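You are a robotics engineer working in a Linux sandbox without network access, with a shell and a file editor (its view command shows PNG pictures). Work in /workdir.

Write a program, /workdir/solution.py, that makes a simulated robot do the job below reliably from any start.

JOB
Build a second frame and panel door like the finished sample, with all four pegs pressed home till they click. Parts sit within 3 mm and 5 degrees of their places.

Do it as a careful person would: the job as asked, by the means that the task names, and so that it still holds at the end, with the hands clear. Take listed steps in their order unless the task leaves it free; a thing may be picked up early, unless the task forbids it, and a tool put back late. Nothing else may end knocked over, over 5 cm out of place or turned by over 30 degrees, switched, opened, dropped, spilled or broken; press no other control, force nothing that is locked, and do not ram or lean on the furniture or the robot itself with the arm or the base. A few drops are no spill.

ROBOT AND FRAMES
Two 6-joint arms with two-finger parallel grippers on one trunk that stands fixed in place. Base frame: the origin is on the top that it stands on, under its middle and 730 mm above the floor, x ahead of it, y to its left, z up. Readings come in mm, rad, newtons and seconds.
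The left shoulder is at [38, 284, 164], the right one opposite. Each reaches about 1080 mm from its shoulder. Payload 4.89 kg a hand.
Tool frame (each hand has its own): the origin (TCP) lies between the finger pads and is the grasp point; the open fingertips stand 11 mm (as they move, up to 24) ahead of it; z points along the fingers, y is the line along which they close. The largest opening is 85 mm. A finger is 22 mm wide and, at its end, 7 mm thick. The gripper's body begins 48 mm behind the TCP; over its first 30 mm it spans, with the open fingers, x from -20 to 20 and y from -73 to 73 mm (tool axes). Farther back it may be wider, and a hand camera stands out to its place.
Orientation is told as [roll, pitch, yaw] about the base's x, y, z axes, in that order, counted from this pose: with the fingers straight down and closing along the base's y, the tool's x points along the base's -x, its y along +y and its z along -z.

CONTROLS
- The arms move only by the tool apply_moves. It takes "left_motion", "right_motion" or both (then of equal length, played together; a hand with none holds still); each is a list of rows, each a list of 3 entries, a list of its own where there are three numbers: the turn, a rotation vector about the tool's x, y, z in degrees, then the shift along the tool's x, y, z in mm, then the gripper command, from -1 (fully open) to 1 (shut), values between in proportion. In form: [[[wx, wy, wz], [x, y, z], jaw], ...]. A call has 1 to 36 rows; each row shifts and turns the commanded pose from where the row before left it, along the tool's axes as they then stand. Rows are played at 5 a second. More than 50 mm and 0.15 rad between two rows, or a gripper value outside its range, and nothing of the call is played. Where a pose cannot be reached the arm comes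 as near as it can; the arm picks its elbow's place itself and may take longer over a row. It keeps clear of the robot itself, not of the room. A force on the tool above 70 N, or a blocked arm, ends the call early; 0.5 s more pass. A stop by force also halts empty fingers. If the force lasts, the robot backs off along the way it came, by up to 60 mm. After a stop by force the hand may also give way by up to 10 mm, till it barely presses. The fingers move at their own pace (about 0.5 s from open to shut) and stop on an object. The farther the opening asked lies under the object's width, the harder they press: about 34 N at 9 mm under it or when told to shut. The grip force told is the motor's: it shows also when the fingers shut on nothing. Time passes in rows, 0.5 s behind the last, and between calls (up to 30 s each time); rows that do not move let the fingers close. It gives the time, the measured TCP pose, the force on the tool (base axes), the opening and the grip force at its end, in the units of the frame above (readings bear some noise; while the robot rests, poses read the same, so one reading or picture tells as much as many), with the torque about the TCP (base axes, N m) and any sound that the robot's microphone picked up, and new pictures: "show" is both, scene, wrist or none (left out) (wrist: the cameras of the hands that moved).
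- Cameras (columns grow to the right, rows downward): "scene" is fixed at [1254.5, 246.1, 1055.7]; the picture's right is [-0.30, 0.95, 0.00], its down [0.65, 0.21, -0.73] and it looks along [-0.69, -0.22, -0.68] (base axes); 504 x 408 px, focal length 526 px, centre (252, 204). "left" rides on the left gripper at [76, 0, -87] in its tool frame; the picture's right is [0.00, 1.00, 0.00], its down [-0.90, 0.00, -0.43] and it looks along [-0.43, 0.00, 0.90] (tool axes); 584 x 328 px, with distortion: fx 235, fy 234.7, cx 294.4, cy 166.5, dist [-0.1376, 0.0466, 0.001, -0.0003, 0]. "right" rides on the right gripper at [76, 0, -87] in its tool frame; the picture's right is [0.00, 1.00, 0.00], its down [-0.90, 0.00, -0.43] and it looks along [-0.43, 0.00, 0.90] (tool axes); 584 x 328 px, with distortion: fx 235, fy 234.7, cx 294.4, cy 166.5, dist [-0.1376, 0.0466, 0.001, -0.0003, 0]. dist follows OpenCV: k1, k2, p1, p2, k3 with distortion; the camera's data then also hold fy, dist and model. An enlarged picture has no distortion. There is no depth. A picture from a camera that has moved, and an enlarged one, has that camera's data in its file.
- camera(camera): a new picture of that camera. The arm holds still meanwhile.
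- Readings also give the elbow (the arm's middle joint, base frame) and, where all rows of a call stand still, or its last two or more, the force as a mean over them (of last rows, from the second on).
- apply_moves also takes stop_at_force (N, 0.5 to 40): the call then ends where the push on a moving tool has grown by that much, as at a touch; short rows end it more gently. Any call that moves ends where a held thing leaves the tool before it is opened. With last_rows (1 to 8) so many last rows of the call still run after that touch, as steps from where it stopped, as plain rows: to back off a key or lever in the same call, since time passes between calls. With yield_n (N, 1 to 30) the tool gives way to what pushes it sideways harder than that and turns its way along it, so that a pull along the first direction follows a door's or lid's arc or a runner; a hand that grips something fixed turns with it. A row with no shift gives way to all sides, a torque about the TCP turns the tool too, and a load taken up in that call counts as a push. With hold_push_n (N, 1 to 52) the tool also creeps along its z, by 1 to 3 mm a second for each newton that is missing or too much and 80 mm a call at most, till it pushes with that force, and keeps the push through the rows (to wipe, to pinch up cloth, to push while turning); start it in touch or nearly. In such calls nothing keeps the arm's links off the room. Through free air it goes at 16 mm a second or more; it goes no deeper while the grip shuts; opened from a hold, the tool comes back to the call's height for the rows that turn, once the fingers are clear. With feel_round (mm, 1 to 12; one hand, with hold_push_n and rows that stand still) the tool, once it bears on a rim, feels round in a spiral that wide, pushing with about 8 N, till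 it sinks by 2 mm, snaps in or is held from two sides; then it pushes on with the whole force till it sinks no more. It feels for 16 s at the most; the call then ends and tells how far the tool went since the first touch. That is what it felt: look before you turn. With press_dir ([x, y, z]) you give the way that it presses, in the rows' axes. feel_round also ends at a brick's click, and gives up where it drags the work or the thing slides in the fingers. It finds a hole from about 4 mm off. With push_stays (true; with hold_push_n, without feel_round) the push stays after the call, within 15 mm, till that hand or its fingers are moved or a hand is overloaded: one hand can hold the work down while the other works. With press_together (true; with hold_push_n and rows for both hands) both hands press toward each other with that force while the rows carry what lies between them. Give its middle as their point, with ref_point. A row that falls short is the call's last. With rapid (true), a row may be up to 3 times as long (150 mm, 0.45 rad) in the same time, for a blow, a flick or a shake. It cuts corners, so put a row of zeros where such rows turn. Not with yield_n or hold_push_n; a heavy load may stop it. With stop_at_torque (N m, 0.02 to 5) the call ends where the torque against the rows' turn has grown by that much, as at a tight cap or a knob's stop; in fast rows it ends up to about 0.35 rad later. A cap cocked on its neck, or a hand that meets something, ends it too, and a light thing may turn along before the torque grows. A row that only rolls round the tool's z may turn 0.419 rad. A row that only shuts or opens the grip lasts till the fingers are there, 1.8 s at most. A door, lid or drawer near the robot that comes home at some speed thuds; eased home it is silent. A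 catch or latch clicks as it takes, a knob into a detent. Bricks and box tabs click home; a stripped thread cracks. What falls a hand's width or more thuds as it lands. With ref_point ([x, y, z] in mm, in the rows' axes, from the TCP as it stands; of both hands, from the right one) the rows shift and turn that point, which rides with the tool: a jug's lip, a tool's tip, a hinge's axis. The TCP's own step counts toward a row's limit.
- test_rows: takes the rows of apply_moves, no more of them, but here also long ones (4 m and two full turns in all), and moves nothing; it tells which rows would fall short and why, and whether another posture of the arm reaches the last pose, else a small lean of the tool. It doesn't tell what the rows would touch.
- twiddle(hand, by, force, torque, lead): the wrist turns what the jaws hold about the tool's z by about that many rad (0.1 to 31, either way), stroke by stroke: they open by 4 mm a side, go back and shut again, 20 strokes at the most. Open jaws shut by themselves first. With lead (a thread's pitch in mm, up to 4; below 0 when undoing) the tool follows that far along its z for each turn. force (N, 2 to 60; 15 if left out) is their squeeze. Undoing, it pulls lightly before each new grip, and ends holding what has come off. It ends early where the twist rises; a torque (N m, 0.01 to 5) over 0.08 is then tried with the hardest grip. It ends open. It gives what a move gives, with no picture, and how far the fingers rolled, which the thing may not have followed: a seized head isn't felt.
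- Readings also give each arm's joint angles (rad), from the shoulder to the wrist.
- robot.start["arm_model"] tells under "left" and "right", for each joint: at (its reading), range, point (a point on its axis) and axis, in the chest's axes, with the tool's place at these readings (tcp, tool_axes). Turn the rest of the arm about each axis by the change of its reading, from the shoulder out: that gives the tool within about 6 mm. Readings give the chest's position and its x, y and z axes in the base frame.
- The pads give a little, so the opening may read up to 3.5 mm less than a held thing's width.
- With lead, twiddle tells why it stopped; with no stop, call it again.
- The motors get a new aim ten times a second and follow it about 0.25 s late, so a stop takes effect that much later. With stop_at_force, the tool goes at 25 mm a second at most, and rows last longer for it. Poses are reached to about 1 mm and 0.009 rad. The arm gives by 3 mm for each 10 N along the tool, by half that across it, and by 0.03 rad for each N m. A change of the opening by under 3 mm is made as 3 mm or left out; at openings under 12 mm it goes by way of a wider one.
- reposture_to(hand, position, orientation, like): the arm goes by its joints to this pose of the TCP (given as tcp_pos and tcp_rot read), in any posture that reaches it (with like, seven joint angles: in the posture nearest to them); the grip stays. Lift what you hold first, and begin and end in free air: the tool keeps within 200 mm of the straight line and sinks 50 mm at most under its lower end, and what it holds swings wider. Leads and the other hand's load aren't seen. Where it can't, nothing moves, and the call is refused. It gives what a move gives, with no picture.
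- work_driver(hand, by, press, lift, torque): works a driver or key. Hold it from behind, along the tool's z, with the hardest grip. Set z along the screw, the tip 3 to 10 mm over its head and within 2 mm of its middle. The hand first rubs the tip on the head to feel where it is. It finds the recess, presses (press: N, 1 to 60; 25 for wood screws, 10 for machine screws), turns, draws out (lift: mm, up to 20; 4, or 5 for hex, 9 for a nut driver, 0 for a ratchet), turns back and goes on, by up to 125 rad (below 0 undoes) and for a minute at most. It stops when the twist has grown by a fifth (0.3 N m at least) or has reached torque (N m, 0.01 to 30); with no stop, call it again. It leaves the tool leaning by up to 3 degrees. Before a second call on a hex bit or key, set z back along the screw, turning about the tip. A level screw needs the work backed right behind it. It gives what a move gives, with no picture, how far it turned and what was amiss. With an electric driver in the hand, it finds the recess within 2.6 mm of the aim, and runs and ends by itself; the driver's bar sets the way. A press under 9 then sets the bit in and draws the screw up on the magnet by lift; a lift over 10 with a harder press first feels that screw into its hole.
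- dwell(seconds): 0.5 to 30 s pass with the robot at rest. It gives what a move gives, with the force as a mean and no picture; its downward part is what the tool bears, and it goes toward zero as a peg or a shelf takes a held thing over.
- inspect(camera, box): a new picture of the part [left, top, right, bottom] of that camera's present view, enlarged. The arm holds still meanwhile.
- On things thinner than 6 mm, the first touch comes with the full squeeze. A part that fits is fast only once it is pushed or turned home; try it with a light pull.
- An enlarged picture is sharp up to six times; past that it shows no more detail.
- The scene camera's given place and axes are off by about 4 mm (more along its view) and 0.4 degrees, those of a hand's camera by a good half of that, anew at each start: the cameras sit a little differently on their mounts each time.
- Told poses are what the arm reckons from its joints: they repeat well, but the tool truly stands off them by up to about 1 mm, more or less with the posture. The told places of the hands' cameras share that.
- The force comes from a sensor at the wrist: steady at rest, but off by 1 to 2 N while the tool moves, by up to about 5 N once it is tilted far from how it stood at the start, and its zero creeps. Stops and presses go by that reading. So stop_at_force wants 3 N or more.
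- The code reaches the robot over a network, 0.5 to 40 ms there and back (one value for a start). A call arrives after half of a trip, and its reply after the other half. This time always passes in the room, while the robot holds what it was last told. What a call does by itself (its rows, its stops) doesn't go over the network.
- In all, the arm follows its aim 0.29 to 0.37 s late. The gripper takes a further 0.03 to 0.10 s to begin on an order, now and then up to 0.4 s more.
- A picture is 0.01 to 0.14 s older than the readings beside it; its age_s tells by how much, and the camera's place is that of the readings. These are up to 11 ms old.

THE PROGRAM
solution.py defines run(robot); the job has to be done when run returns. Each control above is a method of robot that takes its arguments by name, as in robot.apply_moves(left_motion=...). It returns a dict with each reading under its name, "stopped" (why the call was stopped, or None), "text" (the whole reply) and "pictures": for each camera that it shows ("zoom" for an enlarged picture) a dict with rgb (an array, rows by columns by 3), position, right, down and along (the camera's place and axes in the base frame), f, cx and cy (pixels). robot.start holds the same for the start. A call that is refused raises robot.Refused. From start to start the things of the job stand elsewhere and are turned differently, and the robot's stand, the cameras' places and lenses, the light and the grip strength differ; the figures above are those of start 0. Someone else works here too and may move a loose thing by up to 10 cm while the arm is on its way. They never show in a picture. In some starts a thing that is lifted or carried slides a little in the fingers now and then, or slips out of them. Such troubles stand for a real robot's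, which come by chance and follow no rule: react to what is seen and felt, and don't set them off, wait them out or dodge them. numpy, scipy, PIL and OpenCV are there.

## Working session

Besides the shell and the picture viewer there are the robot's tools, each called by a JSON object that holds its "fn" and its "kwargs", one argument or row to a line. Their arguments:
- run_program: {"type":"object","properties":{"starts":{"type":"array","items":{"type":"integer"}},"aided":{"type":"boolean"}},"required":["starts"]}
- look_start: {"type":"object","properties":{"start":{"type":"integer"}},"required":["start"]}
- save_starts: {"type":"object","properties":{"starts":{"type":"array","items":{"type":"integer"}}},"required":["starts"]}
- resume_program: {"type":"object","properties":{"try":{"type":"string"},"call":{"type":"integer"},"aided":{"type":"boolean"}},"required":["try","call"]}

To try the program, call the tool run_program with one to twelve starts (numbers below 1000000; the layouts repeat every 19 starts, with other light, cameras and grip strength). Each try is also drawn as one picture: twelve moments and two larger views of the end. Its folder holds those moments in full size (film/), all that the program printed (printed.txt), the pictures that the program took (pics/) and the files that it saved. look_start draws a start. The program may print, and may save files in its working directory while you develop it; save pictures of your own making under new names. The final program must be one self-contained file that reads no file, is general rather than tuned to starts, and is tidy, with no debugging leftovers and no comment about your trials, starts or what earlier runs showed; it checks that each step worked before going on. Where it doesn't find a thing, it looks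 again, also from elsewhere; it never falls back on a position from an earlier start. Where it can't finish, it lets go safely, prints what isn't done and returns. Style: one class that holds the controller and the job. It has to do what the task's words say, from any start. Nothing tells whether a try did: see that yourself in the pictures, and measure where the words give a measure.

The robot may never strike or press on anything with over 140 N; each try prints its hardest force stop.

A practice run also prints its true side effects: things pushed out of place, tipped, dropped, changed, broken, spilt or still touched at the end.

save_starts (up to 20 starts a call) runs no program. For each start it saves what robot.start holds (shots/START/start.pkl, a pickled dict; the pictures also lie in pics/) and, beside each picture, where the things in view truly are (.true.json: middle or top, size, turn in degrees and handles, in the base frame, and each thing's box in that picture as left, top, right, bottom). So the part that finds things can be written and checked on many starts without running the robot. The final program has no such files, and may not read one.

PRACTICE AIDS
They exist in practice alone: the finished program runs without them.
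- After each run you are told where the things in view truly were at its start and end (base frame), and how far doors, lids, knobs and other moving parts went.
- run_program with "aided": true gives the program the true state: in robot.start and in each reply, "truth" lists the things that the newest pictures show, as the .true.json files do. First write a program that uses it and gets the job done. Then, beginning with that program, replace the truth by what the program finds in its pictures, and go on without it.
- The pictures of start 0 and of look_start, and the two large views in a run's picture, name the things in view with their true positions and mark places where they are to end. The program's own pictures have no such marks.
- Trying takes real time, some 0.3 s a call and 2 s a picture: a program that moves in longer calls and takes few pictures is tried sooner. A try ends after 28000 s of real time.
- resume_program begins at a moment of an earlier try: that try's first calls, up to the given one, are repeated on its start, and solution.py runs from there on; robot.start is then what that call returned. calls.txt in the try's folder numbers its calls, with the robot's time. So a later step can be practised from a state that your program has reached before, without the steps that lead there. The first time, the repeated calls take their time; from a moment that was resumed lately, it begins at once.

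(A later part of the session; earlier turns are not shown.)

```bash
cd /workdir && cat src/20_vision.py
```

```text
    # ------------------------------------------------------------------ pictures

    def make_view(self, hand, picture, pos, rot, opening):
        """Wraps an enlarged picture: colour balanced on the blue board, with the gripper masked."""
        rgb = cv2.GaussianBlur(picture["rgb"].astype(np.float32), (0, 0), 0.8)
        log = np.log(rgb + 6)
        blue = log[..., 2] - log[..., 0] > 0.2
        if blue.mean() > 0.2 and picture["f"] < 400:
            r, g, b = np.median(log[blue][::7], axis=0)
            self.balance[hand] = np.array([g - r - 0.24, 0.0, g - b + 0.22], np.float32)
        told = np.array([picture["right"], picture["down"], picture["along"]], float)
        view = SimpleNamespace(hand=hand, rgb=rgb, log=log + self.balance[hand], f=picture["f"],
                               centre=np.array([picture["cx"], picture["cy"]]) - 0.5,
                               told_eye=np.array(picture["position"], float),
                               told_axes=Rotation.from_matrix(told).as_matrix(),
                               clear=np.ones(rgb.shape[:2], np.uint8))
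        self.remount(view)
        margin = 1.0 if self.mount[hand].any() else 3.0
        for middle, axes, half in self.gripper_boxes(pos, rot, opening):
            self.fill(view.clear, view, self.corners((middle, axes, half + margin)), 0)
        view.dark = self.dark_mask(view)
        return view

    def remount(self, view):
        """Applies the measured error of the camera's mount to the place that the robot told."""
        shift, turn = np.split(self.mount[view.hand], 2)
        view.eye = view.told_eye + shift @ view.told_axes
        view.axes = Rotation.from_rotvec(turn).as_matrix().T @ view.told_axes

    @staticmethod
    def project(view, points):
        local = (points - view.eye) @ view.axes.T
        return view.f * local[..., :2] / np.maximum(local[..., 2:], 1.0) + view.centre

    def rays(self, view, pixels):
        flat = (pixels - view.centre) / view.f
        return self.unit(np.concatenate([flat, np.ones_like(flat[..., :1])], -1) @ view.axes)

    def on_plane(self, view, pixels, height):
        ray = self.rays(view, np.asarray(pixels, float))
        return view.eye + ray * (height - view.eye[2]) / np.minimum(ray[..., 2:], -0.01)

    @staticmethod
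    def sample(image, pixels):
        pixels = pixels.astype(np.float32)
        if pixels.ndim == 2:
            return cv2.remap(image, pixels[None], None, cv2.INTER_LINEAR)[0]
        return cv2.remap(image, pixels, None, cv2.INTER_LINEAR)

    def fill(self, image, view, points, value):
        """Paints the convex outline of these points."""
        outline = np.clip(self.project(view, points), -8000, 8000)
        cv2.fillConvexPoly(image, cv2.convexHull(np.round(outline).astype(np.int32)), value)

    def visible(self, view, points, others):
        """Which points lie in the picture, behind neither the gripper nor one of these things."""
        pixels = self.project(view, points)
        inside = np.all((pixels > 4) & (pixels < np.array(view.clear.shape[::-1]) - 5), axis=1)
        return inside & (self.sample(view.clear, pixels) > 0) & ~self.hidden(points, view.eye, self.boxes(others))

    @staticmethod
    def tinted(log, tint):
        """Where log colours have this tint, and a level that is higher inside such a thing than round it."""
        red, warm = log[..., 0] - log[..., 1], log[..., 0] - log[..., 2]
        if tint == "red":
            return red > 0.31, 1.5 * red
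        if tint == "white":
            return (warm > -0.15) & (warm < 0.29), log[..., 2]
        if tint == "blue":
            return warm < -0.2, -warm
        return (warm > 0.14) & (red < 0.33), log[..., 0]

    # ------------------------------------------------------------------ matching edges

    def edge_table(self, kind):
        """Points along the edges of a kind, with their direction and the two faces that meet there."""
        if kind not in self.edge_tables:
            rows, axes = [], np.eye(3)
            for size in KINDS[kind]["boxes"]:
                for i, j, k in ((0, 1, 2), (1, 0, 2)):
                    count = int(min(size[i] / 2.5, 30 + size[i] / 12))
                    for a, b in itertools.product((-1, 1), repeat=2):
                        base = (a * axes[j] + b * axes[k]) * size / 2
                        for t in np.linspace(3 - size[i] / 2, size[i] / 2 - 3, count):
                            rows.append((base + t * axes[i], axes[i], a * axes[j], b * axes[k], size))
            for hole in KINDS[kind]["holes"]:
                for angle in range(15, 360, 30):
                    ring = self.turned(angle)
                    rows.append((hole + HOLE_RADIUS * ring[:, 0], ring[:, 1], UP, UP, (99, 99, 99)))
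            self.edge_tables[kind] = [np.array(column, float) for column in zip(*rows)]
        return self.edge_tables[kind]

    def box_outline(self, kind, eye, focal):
        """The edges that a part shows to an eye in its own frame, but for those that nearly coincide."""
        points, along, first, second, size = self.edge_table(kind)
        sight = eye - points
        scale = focal / np.sum(sight ** 2, 1)
        narrowest = np.minimum(np.sum(first * sight, 1) * np.sum(np.abs(second) * size, 1),
                               np.sum(second * sight, 1) * np.sum(np.abs(first) * size, 1)) * scale
        outward = first + second
        own = [(np.zeros(3), np.eye(3), np.array(box) / 2) for box in KINDS[kind]["boxes"]]
        keep = ((narrowest <= 0) | (narrowest > 4)) & ~self.hidden(points + 0.05 * outward, eye, own)
        return points[keep], along[keep], outward[keep] * [1, 1, 0.2]

    def peg_outline(self, eye):
        """A peg's outline, seen from an eye in its own frame."""
        axis, slant = np.array([1.0, 0.0, 0.0]), self.unit(eye)[0]
        side = self.unit(np.cross(axis, eye))
        front = np.cross(side, axis)
        stations, radii = np.array(PEG_PROFILE).T
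        rows = []
        for x in np.r_[np.linspace(-14, -5.5, 8), np.linspace(-1.5, 12.5, 11), 14.2, 15.4]:
            for way in (side, -side):
                rows.append((x * axis + np.interp(x, stations, radii) * way, axis - 0.5 * way * (x > 13.3), way))
        for end in (-1, 1):
            x, radius = PEG_PROFILE[np.argmax(end * stations * math.sqrt(1 - slant ** 2) + radii * abs(slant))]
            for angle in np.linspace(-0.8, 0.8, 8):
                spoke = math.copysign(math.cos(angle), -end * slant) * front + math.sin(angle) * side
                rows.append((x * axis + radius * spoke, np.cross(axis, spoke), end * axis))
        points, along, outward = (np.array(column) for column in zip(*rows))
        return points, self.unit(along), 0.3 * outward

    def edge_hits(self, part, view, others, reach):
        """Looks across each visible edge for the step in colour nearest to it, up to reach mm away.

        Gives the model's points, the normals of the planes of sight through the steps, each point's
        distance from its plane, how clear each step is, and whether its edge runs lengthwise.
        """
        eye = (view.eye - part.pos) @ part.rot
        edges = self.peg_outline(eye) if part.kind == "peg" else self.box_outline(part.kind, eye, view.f)
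        points, along, outward = (column @ part.rot.T for column in edges)
        points = points + part.pos
        near = [p for p in others if p is not part and p.kind != "board" and np.linalg.norm(p.pos - part.pos) < 600]
        seam = self.distance(points + outward * [2.5, 2.5, 1] - UP, self.boxes(near)) < 0
        keep = self.visible(view, points + outward, near) & ~seam
        if keep.sum() < 4:
            return np.zeros((0, 3)), np.zeros((0, 3)), np.zeros(0), np.zeros(0), np.zeros(0, bool)
        points, along = points[keep], along[keep]
        pixels = self.project(view, points)
        tangent = self.unit(self.project(view, points + along) - pixels)
        across = tangent[:, ::-1] * [1, -1]
        width = max(reach * view.f / np.median((points - view.eye) @ view.axes[2]), 2.0)
        steps = np.arange(-math.ceil(width) - 2, math.ceil(width) + 3)
        line = pixels[:, None] + steps[None, :, None] * across[:, None]
        profile = sum(self.sample(view.rgb, line + t * tangent[:, None]) for t in (-1.5, 0, 1.5)) / 3
        level = profile.mean(axis=(1, 2))[:, None] + 25
        slope = np.linalg.norm(profile[:, 2:] - profile[:, :-2], axis=2) / level
        before, here, after = slope[:, :-2], slope[:, 1:-1], slope[:, 2:]
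        merit = np.sqrt(here) * ((here >= before) & (here > after)) * np.exp(-0.7 * (steps[2:-2] / width) ** 2)
        merit *= self.sample(view.clear, line[:, 2:-2]) > 0
        pick = np.arange(len(points)), merit.argmax(1)
        bend = np.minimum(before[pick] - 2 * here[pick] + after[pick], -1e-6)
        offset = steps[2:-2][pick[1]] + np.clip(0.5 * (before[pick] - after[pick]) / bend, -0.5, 0.5)
        normals = self.unit(np.cross(self.rays(view, pixels + offset[:, None] * across), along))
        clear = np.clip((here[pick] - 0.03) / 0.07, 0, 1) * (merit[pick] > 0)
        return points, normals, np.sum(normals * (points - view.eye), 1), clear, np.abs(along @ part.rot[:, 0]) > 0.99

    def fit(self, parts, views, others=(), reaches=(5, 3, 2, 1.2, 1.2), free=False, hand=None):
        """Moves the parts (and, if a hand is named, its camera's mount) till their edges match the views.

        Parts keep their height and tilt unless they are free. Each one's support becomes the share of
        its visible edges that match, with more weight on the worse of the lengthwise and crosswise ones.
        """
        scene = list(parts) + list(others)
        moved = np.zeros((len(parts), 6))
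        size = 6 * len(parts) + 6
        first_mount = self.mount[hand] if hand else None
        for reach in reaches:
            system, pull = np.zeros((size, size)), np.zeros(size)
            for n, part in enumerate(parts):
                own = np.r_[6 * n:6 * n + 6, size - 6:size]
                agree, shown = np.zeros(2), np.zeros(2)
                for view in views:
                    points, normals, gaps, clear, lengthwise = self.edge_hits(part, view, scene, reach)
                    weight = clear / (1 + (gaps / (0.35 * reach)) ** 2) ** 2
                    slopes = np.hstack([normals, np.cross(points - part.pos, normals), -normals @ view.axes.T,
                                        -np.cross(points - view.eye, normals) @ view.axes.T])
                    system[np.ix_(own, own)] += slopes.T @ (slopes * weight[:, None])
                    pull[own] -= slopes.T @ (gaps * weight)
                    grain = np.linalg.norm(part.pos - view.eye) / view.f
                    agree += np.bincount(lengthwise, clear * (np.abs(gaps) < max(0.6, 1.3 * grain)), 2)
                    shown += np.bincount(lengthwise, minlength=2)
                overall = agree.sum() / max(shown.sum(), 20)
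                part.support = (overall + np.min((agree + 4 * overall) / (shown + 4))) / 2
                turning = 0.05 * max(KINDS[part.kind]["boxes"][-1]) ** 2
                stiff = np.array([0.2, 0.2, 0.3, 100, 100, turning] if free else [0.3, 0.3, 1e6, 1e10, 1e10, turning])
                system[own[:6], own[:6]] += stiff
                pull[own[:6]] -= stiff * moved[n] * (0.1 if free else 1)
            loose = np.array([0.3] * 3 + [1e5] * 3) if hand else np.full(6, 1e14)
            system[-6:, -6:] += np.diag(loose)
            if hand:
                pull[-6:] -= loose * (self.mount[hand] - first_mount)
            step = np.linalg.solve(system, pull).reshape(-1, 6)
            moved += step[:-1]
            for part, change in zip(parts, step):
                part.pos = part.pos + change[:3]
                part.rot = Rotation.from_rotvec(change[3:]).as_matrix() @ part.rot
            if hand:
                self.mount[hand] = self.mount[hand] + step[-1]
                for view in views:
                    self.remount(view)
        return parts[0]

    # ------------------------------------------------------------------ finding parts

    def outline_maps(self, views, tint, height, middle, reach, cell):
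        """Seen from above at this height: the inward flow over a tint's edges, and where the tint lies."""
        xs, ys = (np.arange(-(r // cell), r // cell + 1) * cell + m for m, r in zip(middle, reach))
        grid = np.stack(np.broadcast_arrays(xs[None], ys[:, None], height), -1)
        total = np.zeros((3,) + grid.shape[:2], np.float32)
        count = np.zeros(grid.shape[:2], np.float32)
        for view in views:
            pixels = self.project(view, grid)
            seen = cv2.erode(self.sample(view.clear, pixels), np.ones((5, 5), np.uint8)).astype(np.float32)
            inside, level = self.tinted(self.sample(view.log, pixels), tint)
            slope = np.array(np.gradient(cv2.GaussianBlur(level, (0, 0), 0.9)))
            slope /= np.maximum(np.hypot(*slope), 0.07)
            total += seen * np.concatenate([slope, inside[None]])
            count += seen
        total /= np.maximum(count, 1)
        flow = -(np.gradient(total[0], axis=0) + np.gradient(total[1], axis=1))
        return cv2.GaussianBlur(flow, (0, 0), 0.7), total[2]

    def candidates(self, views, kind, middle, reach, most):
        """The best places for a flat part of this kind, by how well its outline and colour match."""
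        cell, spec = 5.0 if kind == "board" else 2.0, KINDS[kind]
        shapes = spec["boxes"][-1:] if kind == "panel" else spec["boxes"]
        flow, inside = self.outline_maps(views, spec["tint"], spec["mid"] + shapes[0][2] / 2, middle, reach, cell)
        sizes = [(round(length / cell), round(width / cell)) for length, width, _ in shapes]
        perimeter = 2 * (sizes[-1][0] + sizes[0][1])
        centre = (np.array(flow.shape[::-1]) - 1) / 2
        found = []
        for yaw in np.arange(-90, 90, 0.5 if kind == "board" else 2.0):
            warp = cv2.getRotationMatrix2D(centre, yaw, 1.0)
            span = np.abs(warp[:, :2]) @ centre
            warp[:, 2] += span - centre
            canvas = tuple(int(2 * s) + 1 for s in span)
            turned = cv2.warpAffine(flow, warp, canvas)
            score = sum(cv2.boxFilter(turned, -1, size, normalize=False) for size in sizes)
            if len(sizes) == 2:
                score -= cv2.boxFilter(turned, -1, (sizes[0][0], sizes[1][1]), normalize=False)
            filled = cv2.boxFilter(cv2.warpAffine(inside, warp, canvas), -1, sizes[0])
            score *= np.minimum(filled / {"sample": 0.6, "board": 0.4}.get(kind, 0.9), 1) ** 2 / perimeter
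            for _ in range(most):
                _, best, _, spot = cv2.minMaxLoc(score)
                xy = middle + ((np.array(spot) - 0.5 * (1 - np.array(sizes[0]) % 2) - span) @ warp[:, :2]) * cell
                found.append((best, xy, yaw))
                cv2.circle(score, spot, 12, 0.0, -1)
        kept = []
        for best, xy, yaw in sorted(found, key=lambda entry: -entry[0]):
            if best > 0.2 and len(kept) < most and all(np.linalg.norm(xy - p.pos[:2]) > 24 for p in kept):
                kept.append(self.part_at(kind, xy, yaw))
        return kept

    def settle(self, guess, views, others):
        """The pose of a part near this guess: flat if that explains the views, else tilted."""
        turns = (0, 180) if guess.kind == "stile" else (0,)
        flats = [self.fit([self.part_at(guess.kind, guess.pos, self.heading(guess) + turn)], views, others)
                 for turn in turns]
        best = max(flats, key=lambda part: part.support)
        if best.support < 0.75 and guess.kind in WOODEN:
            tilts = []
            for flat, lean in itertools.product(flats, ((0, 0), (18, 0), (-18, 0), (0, 7), (0, -7))):
                part = self.copy(flat)
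                part.rot = flat.rot @ Rotation.from_euler("xy", lean, degrees=True).as_matrix()
                tilts.append(self.fit([part], views, others, (7, 6, 5, 4, 3, 2, 1.5, 1.2, 1.2), free=True))
            leaning = max(tilts, key=lambda part: part.support)
            if leaning.support > best.support + 0.1 and leaning.pos[2] > 8:
                return leaning
        return best

    def overlaps(self, part, others):
        """Whether a good share of this part lies where one of the others is."""
        return np.mean(self.distance(self.footprint(part), self.boxes(others)) < 0) > 0.3

    def find(self, views, kinds, wanted, middle, reach, known):
        """The best supported parts of these look-alike kinds that do not lie where a known thing is."""
        found = []
        ranked = itertools.zip_longest(*(self.candidates(views, kind, middle, reach, wanted + 6) for kind in kinds))
        for guess in filter(None, itertools.chain(*ranked)):
            if not self.overlaps(guess, list(known) + [part for part in found if part.support > 0.65]):
                fits = [self.settle(self.part_at(kind, guess.pos, self.heading(guess)), views, known) for kind in kinds]
                found.append(max(fits, key=lambda part: part.support))
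                if sum(part.support > 0.65 for part in found) >= wanted:
                    break
        kept = []
        for part in sorted(found, key=lambda part: -part.support):
            if part.support > 0.45 and len(kept) < wanted and not self.overlaps(part, list(known) + kept):
                kept.append(part)
        return kept

    def find_fence(self, views, board, others):
        """The white strip that crosses the board near its middle."""
        def whiteness(fence):
            grid = np.array(list(itertools.product(np.linspace(-128, 128, 20), np.linspace(-6.5, 6.5, 7), [2.7])))
            top, total, count = fence.pos + grid @ fence.rot.T, 0.0, 100
            for view in views:
                white, level = self.tinted(self.sample(view.log, self.project(view, top)), "white")
                total += np.sum(white * np.exp(level) * self.visible(view, top, others))
                count += self.visible(view, top, []).sum()
            return total / count

        guess = max((self.beside(board, "fence", 0, y, 0) for y in range(-170, 170, 3)), key=whiteness)
        fits = [self.fit([self.beside(guess, "fence", 0, y, 0)], views, others) for y in (0, -4, 4)]
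        return max(fits, key=lambda fence: fence.support * whiteness(fence))

    def groove_contrast(self, rail, view, side, others):
        """How sharply a groove's lips show on one side of a rail; None if that side is hidden."""
        along, heights = np.meshgrid(np.linspace(-55, 55, 45), np.arange(-7, 7.1, 0.5))
        local = np.stack([along, np.full_like(along, side * 22.7), heights], -1)
        points = rail.pos + local @ rail.rot.T
        seen = self.visible(view, points.reshape(-1, 3), others).reshape(along.shape)[heights[:, 0] > -5].all(axis=0)
        if seen.sum() < 10:
            return None
        profile = np.median(self.sample(view.log, self.project(view, points))[:, seen].mean(axis=2), axis=1)
        step, middles = np.abs(profile[3:] - profile[:-3]), heights[3:, 0] - 0.75
        return step[np.abs(middles - 3.5) < 2].max() + step[np.abs(middles + 3.5) < 1.5].max()

    # ------------------------------------------------------------------ finding pegs

    @staticmethod
    def brush(view, radius):
        """A round kernel of about this radius on the board."""
        size = 2 * round(radius * view.f / (view.eye[2] - BOARD_TOP)) + 1
        return cv2.getStructuringElement(cv2.MORPH_ELLIPSE, (size, size))

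    def dark_mask(self, view):
        """Where a picture has the dark, reddish brown of the pegs; shadows are bluer or yellower."""
        log = cv2.GaussianBlur(view.log, (0, 0), max(0.3, 0.5 * view.f / (view.eye[2] - BOARD_TOP)))
        red, green, blue = np.moveaxis(log, -1, 0)
        dark = blue < np.percentile(blue[view.clear > 0], 70) - 0.35
        brown = dark & (red - 2 * green + blue > 0.025) & (red - green > -0.02) & (red - green < 0.33)
        return cv2.morphologyEx(brown.astype(np.uint8), cv2.MORPH_CLOSE, self.brush(view, 1.5)) & view.clear

    def dark_spots(self, view, others):
        """The dark patches of about a peg's size that no known thing explains, the likeliest first."""
        mask = view.dark.copy()
        for part in others:
            if part.kind in ("sample", "peg"):
                middle, rot, half = self.boxes([part])[0]
                self.fill(mask, view, self.corners((middle, rot, half + [1, 1, 15 if part.kind == "sample" else 1])), 0)
            for hole in KINDS[part.kind]["holes"]:
                self.fill(mask, view, self.corners((part.pos + part.rot @ hole, part.rot, np.array([5.0, 5.0, 0]))), 0)
        scale = view.f / (view.eye[2] - BOARD_TOP)
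        brush = self.brush(view, 2.2)
        count, labels = cv2.connectedComponents(cv2.morphologyEx(mask, cv2.MORPH_OPEN, brush))
        spots = []
        for label in range(1, count):
            patch = (labels == label).astype(np.uint8)
            points = self.on_plane(view, np.argwhere(patch)[:, ::-1], KINDS["peg"]["mid"])
            area = len(points) / scale ** 2
            if 50 < area < 1200:
                spreads, ways = np.linalg.eigh(np.cov(points[:, :2].T))
                rim = cv2.dilate(patch, brush) > cv2.dilate(patch, None)
                contrast = np.median(view.log[rim, 2]) - np.median(view.log[patch > 0, 2])
                behind = self.hidden(points, view.eye, self.boxes(p for p in others if p.kind in WOODEN)).mean()
                merit = contrast * min(area / 200, 1) * min(11 ** 2 / spreads[1], 1) * (1 - 0.6 * behind)
                spots.append(SimpleNamespace(pos=points.mean(axis=0), eye=view.eye, merit=merit,
                                             yaw=math.degrees(math.atan2(ways[1, 1], ways[0, 1]))))
        return sorted(spots, key=lambda spot: -spot.merit)

    def peg_cover(self, peg, views, others):
        """The share of a peg's visible body that the pictures show dark."""
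        rings = [(x, r * math.cos(a), r * math.sin(a)) for x in np.linspace(-15, 14, 14)
                 for r, a in ((0, 0), (2.5, 0), (2.5, 1.6), (2.5, 3.1), (2.5, 4.7))]
        points = peg.pos + np.array(rings) @ peg.rot.T
        dark = [self.sample(view.dark, self.project(view, points))[self.visible(view, points, others)]
                for view in views]
        return np.concatenate(dark).sum() / max(sum(map(len, dark)), 15 * len(views))

    def stored_pegs(self, views, others):
        """The pegs that stand in the holes of the block, as far as slanting views show them."""
        found = []
        for block, hole in itertools.product((thing for thing in others if thing.kind == "block"), KINDS["block"]["holes"]):
            peg = self.new_part("peg", block.pos + block.rot @ hole + 2.4 * UP, self.turned(0, 90))
            showing = [view for view in views if self.visible(view, peg.pos[None] + 16 * UP, others)[0]
                       and self.unit(view.eye - peg.pos)[2] < 0.975]
            if showing and self.peg_cover(peg, showing, others) > 0.75:
                found.append(self.fit([peg], showing, others, (2, 1.5, 1)))
        return [peg for peg in found if peg.support > 0.6]

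    def settle_peg(self, spot, views, others):
        """The pose of the peg that makes this dark patch: lying, leaning or standing. None if there is none."""
        ray = self.unit(spot.pos - spot.eye)
        best = None
        ends = (0, 180)
        stages = [itertools.product((15.4, 4.4), ends, [3], [0]),
                  itertools.product((11.0, 19.0), ends, (-25, 25), [0]),
                  itertools.product((28.0, 40.0), [0], (90, -90), [0]),
                  itertools.product((29.4, 37.4), ends, [3], [0]),
                  itertools.product([15.4], (-25, 0, 25, 155, 180, 205), [3], (-13, 13))]
        for stage in stages:
            for height, turn, slope, shift in stage:
                rot = self.turned(spot.yaw + turn, slope)
                shown = height + (7 if abs(slope) == 90 else 0)
                pos = spot.pos + ray * (shown - spot.pos[2]) / ray[2] + (height - shown) * UP + shift * rot[:, 0]
                peg = self.fit([self.new_part("peg", pos, rot)], views, others, (5, 4, 3, 2, 1.5, 1, 0.8), free=True)
                peg.rot = self.turned(self.heading(peg), self.slope(peg))
                peg.support *= self.peg_cover(peg, views, others) ** 2 * (peg.pos[2] > 1)
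                if best is None or peg.support > best.support:
                    best = peg
            if best.support > 0.8:
                break
        return self.rested(best, views, others) if best.support > 0.45 else None

    def rested(self, peg, views, others):
        """Sets a measured peg down on the board or the table, where that is what it lies on."""
        outside = np.max(np.abs((peg.pos - self.board.pos) @ self.board.rot)[:2] - [175, 530])
        floors = [0.0] * int(outside > -17) + [BOARD_TOP] * int(outside < 17)
        for slope in (PEG_SLOPE, self.slope(peg)):
            height = min((floor + self.peg_height(slope) for floor in floors), key=lambda z: abs(z - peg.pos[2]))
            if abs(height - peg.pos[2]) < 7 and abs(slope - self.slope(peg)) < 16:
                lying = self.new_part("peg", [*peg.pos[:2], height], self.turned(self.heading(peg), slope))
                self.fit([lying], views, others, (3, 2, 1.5, 1))
                if abs(slope - self.slope(peg)) < 5 or lying.support > peg.support - 0.12:
                    peg.pos, peg.rot = lying.pos, lying.rot
                    break
        return peg
```

```bash
cd /workdir && cat src/30_arm.py
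```

```text
    # ------------------------------------------------------------------ the arms

    def tool(self, yaw, pitch=0.0):
        """The tool's axes: a positive pitch swings the fingers toward the camera's side."""
        return self.turned(yaw, pitch) @ FINGERS_DOWN

    def pose(self, hand):
        rot = Rotation.from_euler("xyz", self.reply[f"{hand}_tcp_rot"]).as_matrix() @ FINGERS_DOWN
        return np.array(self.reply[f"{hand}_tcp_pos"], float), rot

    def opening(self):
        return self.reply[f"{self.hand}_opening"]

    def reach(self, hand, pos, rot):
        """What the arm has to spare at this pose (below zero if it must not go there), and its wrist's roll."""
        base, side = self.base[hand], SIDE[hand]
        x, y, z = (pos - 242 * rot[:, 2] - base).tolist()
        radius = math.hypot(x, y)
        if radius < 200:
            return -999.0, 0.0
        bearing = math.atan2(y, x) + side * math.asin(134 / radius)
        cos, sin = math.cos(bearing), math.sin(bearing)
        lean = math.atan2(rot[0, 2] * cos + rot[1, 2] * sin, -rot[2, 2])
        out, up = x * cos + y * sin - 100 * math.cos(lean), z - 100 * math.sin(lean)
        span = math.hypot(out, up)
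        if not 130 < span < 810:
            return -999.0, 0.0
        lift = math.atan2(up, out) + math.acos((425 ** 2 + span ** 2 - 392 ** 2) / (850 * span))
        elbow = base[0] + 425 * math.cos(lift) * cos + min(0.0, 138 * side * sin)
        link = np.array([cos * math.cos(lean), sin * math.cos(lean), math.sin(lean)]) @ rot
        roll = math.degrees(math.atan2(-link[1], -link[0]))
        spare = min(810 - span, elbow - ELBOW_LIMIT, base[2] + up - 130, 3 * (168 - abs(roll)),
                    math.hypot(*(pos - base)[:2]) - 150, base[0] + x - WRIST_LIMIT)
        return spare, roll

    def tall_things(self):
        """Boxes round the arms' feet, the post, the parked hand and the rack beyond the board's left end."""
        square = np.eye(3)
        tall = [(base * [1, 1, 0], square, np.array([68, 68, 230])) for base in self.base.values()]
        tall.append((np.zeros(3), square, np.array([35, 35, 900])))
        tall += [(self.aim[hand][0] + 170 * UP, square, np.array([110, 110, 200]))
                 for hand in self.parked if hand != self.hand]
        if self.board:
            tall.append((self.board.pos + self.board.rot @ [-160, 870, 0], self.board.rot, np.array([52, 300, 215])))
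        return tall

    @staticmethod
    def box_points(boxes, count):
        grid = np.array(list(itertools.product(np.linspace(-1, 1, count), repeat=3)))
        return np.vstack([middle + (grid * half) @ rot.T for middle, rot, half in boxes])

    @classmethod
    @functools.lru_cache(maxsize=64)
    def hand_points(cls, opening):
        """Points over the fingers, and over the rest of the hand with its camera, in the tool's frame."""
        boxes = cls.gripper_boxes(np.zeros(3), np.eye(3), opening)
        behind = [(np.array(middle), np.eye(3), np.array(half))
                  for middle, half in (((81, 0, -98), (26, 24, 24)), ((0, 0, -190), (40, 40, 110)))]
        return cls.box_points(boxes[:4], 5), cls.box_points(boxes[4:] + behind, 4)

    @staticmethod
    def between(start, goal, step, whole_turns=0, bulge=0.0, timing=0):
        """Poses from one pose to another; the turn comes early (timing 1), evenly (0) or late (-1)."""
        (first, axes), (last, end_axes) = start, goal
        change = axes.T @ end_axes
        tip = np.cross(UP, change[:, 2])
        swing = tip * math.acos(min(1.0, change[2, 2])) / max(np.linalg.norm(tip), 1e-9)
        twist = (Rotation.from_rotvec(-swing) * Rotation.from_matrix(change)).as_rotvec()[2] + 2 * math.pi * whole_turns
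        count = math.ceil(max((np.linalg.norm(last - first) + 3 * bulge) / step,
                              (1 + abs(timing)) * (np.linalg.norm(swing) + abs(twist)) / 0.14, 1))
        shares = np.arange(1, count + 1)[:, None] / count
        turns = shares + timing * shares * (1 - shares)
        rots = axes @ (Rotation.from_rotvec(turns * swing) * Rotation.from_rotvec(turns * twist * UP)).as_matrix()
        return list(zip(first + shares * (last - first) + np.sin(math.pi * shares) * [bulge, 0, 0], rots))

    def route(self, hand, start, goal, cargo=None):
        """Poses through free air that keep the arm, the hand and its cargo (points in its frame) clear; or None."""
        points = self.hand_points(self.jaw[hand])[1][::3]
        points = points if cargo is None else np.vstack([points, cargo])
        tall = self.tall_things()
        allowed = min([12.0] + [self.distance(pos + points @ rot.T, tall).min() - 2 for pos, rot in (start, goal)])
        spare, roll = self.reach(hand, *start)
        for bulge, timing, turns in itertools.product((0, 60, 130), (0, -1, 1), (0, 1, -1)):
            poses = self.between(start, goal, 45 if cargo is None else 32, turns, bulge, timing)
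            spares, rolls = np.array([self.reach(hand, *pose) for pose in poses]).T
            if (spares.min() > min(-15.0, spare - 1) and np.abs(np.diff(rolls, prepend=roll)).max() < 90
                    and all(self.distance(pos + points @ rot.T, tall).min() > allowed for pos, rot in poses)):
                return poses
        return None

    def rows(self, poses):
        pos, rot = self.aim[self.hand]
        rows = []
        for new_pos, new_rot in poses:
            turn = np.degrees(Rotation.from_matrix(rot.T @ new_rot).as_rotvec())
            rows.append([turn.tolist(), ((new_pos - pos) @ rot).tolist(), 1 - 2 * self.jaw[self.hand] / 85])
            pos, rot = new_pos, new_rot
        return rows

    def unobstructed(self, legs):
        """Whether the robot itself lets the working hand pass through these lists of poses."""
        stride = sum(map(len, legs)) // (36 - len(legs)) + 1
        rows = self.rows([pose for leg in legs for pose in leg[::-stride][::-1]])
        return "fall short" not in self.robot.test_rows(**{f"{self.hand}_motion": rows})["text"]

    def send(self, rows, **options):
        self.reply = self.robot.apply_moves(**{f"{self.hand}_motion": rows}, **options)
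        self.clicks += any(sound in self.reply["text"] for sound in ("snap", "click"))

    def play(self, poses, **options):
        """Takes the working hand through these poses. Tells whether it got to the end unstopped."""
        hand = self.hand
        self.parked.discard(hand)
        rows = self.rows(poses + poses[-1:])
        for first in range(0, len(rows), 36):
            self.send(rows[first:first + 36], **options)
            if self.reply["stopped"]:
                self.aim[hand] = self.pose(hand)
                return False
        self.aim[hand] = poses[-1]
        return True

    def follow(self, poses):
        """Plays poses through free air, where nothing should stop the hand."""
        if not self.play(poses):
            raise RuntimeError(f"a move was stopped: {self.reply['stopped']}")
        pos, rot = self.pose(self.hand)
        miss = max(np.linalg.norm(pos - poses[-1][0]), 2 * self.angle_between(rot, poses[-1][1]))
        if miss > 2.5:
            self.aim[self.hand] = pos, rot
        if miss > 22:
            raise RuntimeError("the arm fell short")

    def move(self, pos, rot=None, step=25.0):
        start = self.aim[self.hand]
        self.follow(self.between(start, (pos, start[1] if rot is None else rot), step))

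    def feel(self, pos, force, rot=None, step=2.0):
        """Moves straight on till it gets there or the push has grown by this force. Tells whether it got there."""
        start = self.aim[self.hand]
        return self.play(self.between(start, (pos, start[1] if rot is None else rot), step), stop_at_force=force)

    def press(self, force, shift=(0, 0, 0)):
        """Presses down with this force while moving by this shift."""
        pos, rot = start = self.aim[self.hand]
        self.play([start] * 5 + self.between(start, (pos + shift, rot), 2.5), hold_push_n=force)

    def ease_off(self):
        """Lifts the hand off what it has pressed on. Gives the height that it had."""
        pos, rot = self.aim[self.hand] = self.pose(self.hand)
        self.play(self.between((pos, rot), (pos + 35 * UP, rot), 7.0))
        self.aim[self.hand] = self.pose(self.hand)
        self.rise()
        return pos[2]

    def trim(self, pos, rot):
        """Goes to a pose nearby, and takes out what the arm misses it by."""
        self.move(pos, rot)
        for _ in range(2):
            here = self.pose(self.hand)
            if np.linalg.norm(here[0] - pos) < 0.4 and self.angle_between(here[1], rot) < 0.25:
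                break
            self.aim[self.hand] = here
            self.move(pos, rot)

    def set_jaw(self, opening):
        self.jaw[self.hand] = min(opening, 85.0)
        self.send(self.rows([self.aim[self.hand]]))

    def rise(self):
        pos = self.aim[self.hand][0]
        if pos[2] < CLEAR_HEIGHT - 1:
            self.move(np.array([pos[0], pos[1], CLEAR_HEIGHT]), step=15.0)

    def travel(self, hand, pos, rot, then=()):
        """Takes a hand through free air to this pose, if it can get there and along the legs that follow."""
        self.use(hand)
        self.rise()
        if not self.load:
            self.jaw[hand] = 85.0
        start, cargo = self.aim[hand], self.load and self.load.points
        hub = np.array([430.0, 90.0 * SIDE[hand], 150.0])
        low = np.minimum(start[0], [np.inf, np.inf, 150.0]), start[1]
        for lead, stops in itertools.product(([], [low]), ([], [(hub, rot)], [(hub, start[1])])):
            stops = [start, *lead, *stops, (pos, rot)]
            legs = [self.route(hand, first, second, cargo) for first, second in zip(stops, stops[1:])]
            if None not in legs and self.unobstructed(legs + list(then)):
                self.follow(sum(legs, []))
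                return True
        return False

    def park(self):
        """Lifts the working hand high out of the other one's way."""
        hand, side = self.hand, SIDE[self.hand]
        if hand not in self.parked:
            if not self.travel(hand, np.array([190.0, 90.0 * side, 640.0]), self.tool(-47 * side)):
                raise RuntimeError("there is no way to the resting place")
            self.parked.add(hand)

    def use(self, hand):
        if hand != self.hand:
            self.park()
            self.hand = hand

    # ------------------------------------------------------------------ looking

    def lens_of(self, hand, picture):
        """A hand camera's data, with its place and axes in the tool's frame."""
        pos, rot = self.pose(hand)
        return SimpleNamespace(place=(picture["position"] - pos) @ rot,
                               axes=np.array([picture["right"], picture["down"], picture["along"]]) @ rot,
                               f=picture["f"], centre=np.array([picture["cx"], picture["cy"]]),
                               dist=picture["dist"][:2], size=np.array(picture["rgb"].shape[1::-1]))

    def raw_pixels(self, hand, pos, rot, points):
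        """Where points fall in the hand camera's own, distorted picture."""
        lens = self.lens[hand]
        local = ((points - pos) @ rot - lens.place) @ lens.axes.T
        flat = local[:, :2] / np.maximum(local[:, 2:], 1.0)
        square = np.minimum(np.sum(flat ** 2, axis=1, keepdims=True), 3.0)
        return lens.centre + lens.f * flat * (1 + lens.dist[0] * square + lens.dist[1] * square ** 2)

    def snap(self, points, border=10.0):
        """An enlarged picture from the working hand that frames these points."""
        hand, size = self.hand, self.lens[self.hand].size
        pos, rot = self.pose(hand)
        padded = np.vstack([points + border * np.array([x, y, 0]) for x in (-1, 1) for y in (-1, 1)])
        pixels = np.clip(self.raw_pixels(hand, pos, rot, padded), 0, size)
        low, high = pixels.min(axis=0), pixels.max(axis=0)
        half = size / 2 * np.clip(np.max((high - low) / size), 0.2, 1.0)
        middle = np.clip((low + high) / 2, half, size - half)
        box = [round(float(edge)) for edge in (*(middle - half), *(middle + half))]
        picture = self.robot.inspect(camera=hand, box=box)["pictures"]["zoom"]
        return self.make_view(hand, picture, pos, rot, min(self.opening(), 85.0))

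    def look(self, points, offset, hands=HANDS, border=10.0):
        """A view of these points from about this offset from their middle."""
        middle = (points.min(axis=0) + points.max(axis=0)) / 2
        options = []
        for hand in hands:
            roll_now = self.reach(hand, *self.aim[hand])[1]
            for yaw, pitch, shift in itertools.product(range(-180, 180, 30), (-12, 0, 13, 26, 42), (0, 50, 110)):
                rot = self.tool(yaw, pitch)
                pos = middle + offset + [shift, 0, 0] - rot @ self.lens[hand].place
                spare, roll = self.reach(hand, pos, rot)
                if spare > 0 and pos[2] >= CLEAR_HEIGHT:
                    pixels = self.raw_pixels(hand, pos, rot, points) / self.lens[hand].size
                    outside = np.maximum(np.abs(pixels - [0.5, 0.35]) - [0.33, 0.3], 0).sum(axis=1).mean()
                    cost = 150 * outside + abs(roll - roll_now) / 90 + shift / 10 + 4 * (hand != self.hand)
                    options.append((cost + 10 / (spare + 5), hand, pos, rot))
        for _, hand, pos, rot in sorted(options, key=lambda option: option[0])[:25]:
            if self.clearance(pos, rot, 85.0, self.tall_things())[1] > 15 and self.travel(hand, pos, rot):
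                return self.snap(points, border)
        raise RuntimeError("there is no place to look from")
```

```bash
cd /workdir && cat src/40_scene.py
```

```text
    # ------------------------------------------------------------------ keeping track of things

    def others(self, *parts):
        return [thing for thing in self.things if all(thing is not part for part in parts)]

    def loose(self, *kinds):
        return [thing for thing in self.things if thing.kind in kinds and not thing.fitted]

    def sweep(self, hand):
        """Four views from above that cover this hand's half of the table."""
        views, rot = [], self.tool(0, 25.5)
        for x, y in ((520, 110), (520, 390), (420, 380), (360, 110)):
            eye = np.array([x, SIDE[hand] * y, 430.0])
            if self.travel(hand, eye - rot @ self.lens[hand].place, rot):
                views.append(self.snap(eye * [1, 1, 0] + np.array([[-300, -250, 0], [80, 250, 0]]), 0.0))
        return views

    def find_wooden(self, views, known):
        """The door's parts that these views show and that are not known yet."""
        found = []
        for kinds, count in ((["stile"], 2), (["wide rail", "narrow rail"], 3), (["panel"], 2)):
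            wanted = count - sum(thing.kind in kinds for thing in known)
            if wanted:
                found += self.find(views, kinds, wanted, *TABLE, known + found)
        return found

    def calibrate(self, views):
        """Measures how the working hand's camera sits, from views all round the parts that it has seen."""
        hand = self.hand
        handy = np.array([430.0, SIDE[hand] * 200.0, 0.0])
        seen = self.find(views, ["sample"], 1, *TABLE, []) if hand == "right" else []
        seen += self.find_wooden(views, seen)
        good = [self.part_at(part.kind, part.pos, self.heading(part)) for part in seen if part.kind in WOODEN]
        seen = [part for part in seen if part.kind not in WOODEN] + good
        if good:
            self.fit(good, views, self.without(seen, good), (7, 5, 4, 3, 2, 1.5), hand=hand)
        good = [part for part in good if part.support > 0.65]
        if not good:
            self.mount[hand] = np.zeros(6)
            raise RuntimeError("no part shows clearly")
        middle = min(good, key=lambda part: np.linalg.norm(part.pos - handy)).pos
        middle = handy + np.clip(middle - handy, [-30, -120, 0], [60, 120, 0])
        region = middle + np.array(list(itertools.product((-130, 130), (-130, 130), [PART_MID])))
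        around = []
        for yaw, pitch, height in ((-130, 0, 200), (-45, 0, 200), (45, 0, 200), (130, 0, 200), (90, 25, 260), (0, 0, 130)):
            if self.travel(hand, middle + height * UP, self.tool(yaw - 20 * SIDE[hand], pitch)):
                around.append(self.snap(region, 0.0))
        good = [part for part in good if np.linalg.norm(part.pos - middle) < 260] or good
        self.fit(good, around, self.without(seen, good), (7, 6, 5, 4, 3, 2, 1.5, 1.2), hand=hand)
        good = [part for part in good if part.support > 0.6]
        if len(around) < 4 or not good:
            self.mount[hand] = np.zeros(6)
            raise RuntimeError("the camera could not be calibrated")
        self.fit(good, around, self.without(seen, good), (1.2, 1, 0.8), hand=hand)

    @staticmethod
    def without(things, these):
        return [thing for thing in things if all(thing is not one for one in these)]

    def survey(self):
        """Looks over the whole table and finds whatever is not where it was last seen."""
        views = []
        for hand in sorted(HANDS, key=lambda hand: hand != self.hand):
            own = self.sweep(hand)
            if not self.mount[hand].any():
                self.calibrate(own)
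                for view in own:
                    self.remount(view)
            views += own
        known = [thing for thing in self.things if thing.kind not in WOODEN + ("peg",) or thing.fitted
                 or thing.kind != "peg" and self.refit(thing, views)]
        for kind in ("sample", "block"):
            if not any(thing.kind == kind for thing in known):
                known += self.find(views, [kind], 1, *TABLE, known[:0])
        known += self.find_wooden(views, [thing for thing in known if thing.kind != "board"])
        if not self.board:
            boards = self.candidates(views, "board", TABLE[0], (330, 800), 1)
            if not boards:
                raise RuntimeError("the board is not to be seen")
            board = self.fit(boards, views, (), (8, 5, 3, 2))
            self.fence = self.find_fence(views, board, known)
            across = (self.fence.pos - board.pos) @ board.rot[:, 1]
            self.board = self.beside(board, "board", 0, across - FENCE_OFFSET, 0)
            self.fence = self.beside(self.board, "fence", 0, FENCE_OFFSET, 0)
            known += [self.board, self.fence]
        self.things = known
        self.add_pegs(views)

    def add_pegs(self, views):
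        """Notes the pegs that these views show, as far as some are missing."""
        wanted = 4 - sum(thing.kind == "peg" for thing in self.things)
        self.things += self.stored_pegs(views, self.things)[:wanted]
        spots = sorted((spot for view in views for spot in self.dark_spots(view, self.things)), key=lambda s: -s.merit)
        tried = []
        for spot in spots:
            x, y, _ = (spot.pos - self.board.pos) @ self.board.rot
            near = [peg.pos for peg in self.things if peg.kind == "peg"]
            if len(near) == 4 or len(tried) == 10 or spot.merit < 0.12:
                break
            if -260 < x < 200 and abs(y) < 550 and all(np.linalg.norm((spot.pos - pos)[:2]) > 12 for pos in near + tried):
                tried.append(spot.pos)
                showing = [view for view in views if self.visible(view, spot.pos[None], [])[0]]
                peg = self.settle_peg(spot, showing, self.things)
                if peg and all(np.linalg.norm(peg.pos - pos) > 8 for pos in near):
                    self.things.append(peg)

    def search_pegs(self):
        """Looks along the board from over its back edge and its middle, till a loose peg is known."""
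        for x, y in itertools.product((-150, 0, 130), (-220, -60, 100, -380, 300, 460)):
            patch = self.board.pos + np.array([[x - 90, y - 100, 6], [x + 90, y + 100, 6]]) @ self.board.rot.T
            views = []
            for offset in ([-30, 40, 250], [10, -40, 250]):
                try:
                    views.append(self.look(patch, np.array(offset)))
                except RuntimeError:
                    continue
            self.add_pegs(views)
            if self.loose("peg"):
                return
        raise RuntimeError("no peg is to be seen")

    def refit(self, part, views, reaches=(4, 2.5, 1.5, 1, 1)):
        """Corrects a thing's pose from these views, if it is about where it was. Tells whether it is."""
        trial = self.fit([self.copy(part)], views, self.others(part), reaches)
        if part.kind == "peg":
            trial.support *= self.peg_cover(trial, views, self.others(part))
        part.support = trial.support
        if trial.support > 0.55:
            part.pos, part.rot = trial.pos, trial.rot
        return trial.support > 0.55

    def refit_round(self, part, views):
        """Corrects the poses of the things next to a part."""
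        for thing in self.others(part):
            if thing.kind != "peg" and self.distance(self.footprint(part), self.boxes([thing])).min() < 45:
                self.refit(thing, views, (2.5, 1.5, 1))

    def peg_views(self, peg, reach, height):
        """Two views of the patch round a peg, from the sides where it is least hidden."""
        patch = peg.pos + np.array([[-reach, -reach, 0], [reach, reach, 0]])
        sides = [height * (0.3 * self.turned(self.heading(peg) + turn)[:, 0] + UP) for turn in range(0, 360, 45)]
        body = peg.pos + np.outer(np.linspace(-14, 14, 5), peg.rot[:, 0])
        blocked = [self.hidden(body, peg.pos + side, self.boxes(self.others(peg))).sum() for side in sides]
        first, second = min(itertools.combinations(range(8), 2), key=lambda pair: blocked[pair[0]] + blocked[pair[1]]
                            - abs((sides[pair[0]] - sides[pair[1]]) @ peg.rot[:, 1]) / 50)
        return [self.look(patch, sides[first], HANDS, 16.0), self.look(patch, sides[second], [self.hand], 16.0)]

    def match_peg(self, peg, views):
        """The peg in these views that is likeliest to be this one; or None."""
        others = self.others(peg)
        for stored in self.stored_pegs(views, others):
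            if np.linalg.norm(stored.pos - peg.pos) < 15:
                return stored
        spots = [spot for view in views for spot in self.dark_spots(view, others)]
        spots.sort(key=lambda spot: np.linalg.norm(spot.pos - peg.pos) / 60 - spot.merit)
        best, best_merit = None, 0.0
        for spot in [SimpleNamespace(pos=peg.pos, eye=views[0].eye, yaw=self.heading(peg))] + spots[:3]:
            found = self.settle_peg(spot, views, others)
            if found and all(np.linalg.norm(found.pos - thing.pos) > 7 for thing in others):
                merit = found.support - (0.45 if np.linalg.norm(found.pos - peg.pos) < 20 else 0.62)
                if merit > best_merit:
                    best, best_merit = found, merit
            if best_merit > 0.35:
                break
        return best

    def examine_peg(self, peg):
        """Measures a peg and its neighbours, also if they have rolled or been moved."""
        for reach, height in ((16, 175), (120, 260)):
            views = self.peg_views(peg, reach, height)
            self.refit_round(peg, views)
            found = self.match_peg(peg, views)
            if found:
                peg.pos, peg.rot, peg.support = found.pos, found.rot, found.support
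                shown = [other for other in self.without(self.loose("peg"), [peg])
                         if all(self.visible(view, self.extent([other]), []).all() for view in views)]
                self.things = self.others(*(other for other in shown if not self.refit(other, views)))
                return self.add_pegs(views)
        self.things = self.others(peg)
        raise RuntimeError("a peg is not where it was seen")

    def relocate(self, part):
        """Finds a part again that is no longer quite where it was."""
        if part.hole:
            return self.inspect_door()
        if part.kind == "peg":
            return self.examine_peg(part)
        patch = part.pos + np.array(list(itertools.product((-170, 170), (-200, 200), [0])))
        views = [self.look(patch, np.array([20, side, 350]), border=0.0) for side in (-40, 40)]
        known = [thing for thing in self.others(part) if thing.kind not in ("board", "fence")]
        found = self.find(views, [part.kind], 1, part.pos[:2], (260, 260), known)
        if not found or found[0].support < 0.6:
            raise RuntimeError(f"a {part.kind} is not where it was seen")
        part.pos, part.rot, part.sided = found[0].pos, found[0].rot, found[0].sided

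    def confirm(self, part):
        """Measures a part from where the hand is. Tells whether it is still about where it was."""
        if part.hole:
            part.pos[:2] = self.measure_hole(part.hole)[:2]
            return True
        views = [self.snap(self.extent([part]), 16.0)]
        self.refit_round(part, views)
        if part.kind == "peg" and self.unit(views[0].eye - part.pos)[2] < 0.78:
            return self.peg_cover(part, views, self.others(part)) > 0.6     # too slanting a view to measure by
        if self.refit(part, views) and part.support > 0.7:
            return True
        if part.kind != "peg":
            trial = self.settle(self.fit([self.copy(part)], views, self.others(part), (12, 9, 6)), views, self.others(part))
            if trial.support > max(part.support, 0.6):
                if part.kind != "stile" and trial.rot[:, 0] @ part.rot[:, 0] < 0:
                    trial.rot = trial.rot @ self.turned(180)
                part.pos, part.rot, part.support = trial.pos, trial.rot, trial.support
        return part.support > 0.55

    def find_groove(self, rail):
        """Looks at both sides of a wide rail, and turns its frame so that the groove faces +y."""
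        contrasts = []
        for side in (1, -1):
            view = self.look(self.corners(self.boxes([rail])[0]), side * 125 * rail.rot[:, 1] + 185 * UP)
            if not self.refit(rail, [view]):
                return self.relocate(rail)
            contrasts.append(self.groove_contrast(rail, view, side, self.others(rail)))
        if None not in contrasts and max(contrasts) > 1.8 * min(contrasts):
            rail.rot = rail.rot @ self.turned(0 if contrasts[0] > contrasts[1] else 180)
            rail.sided = True
```

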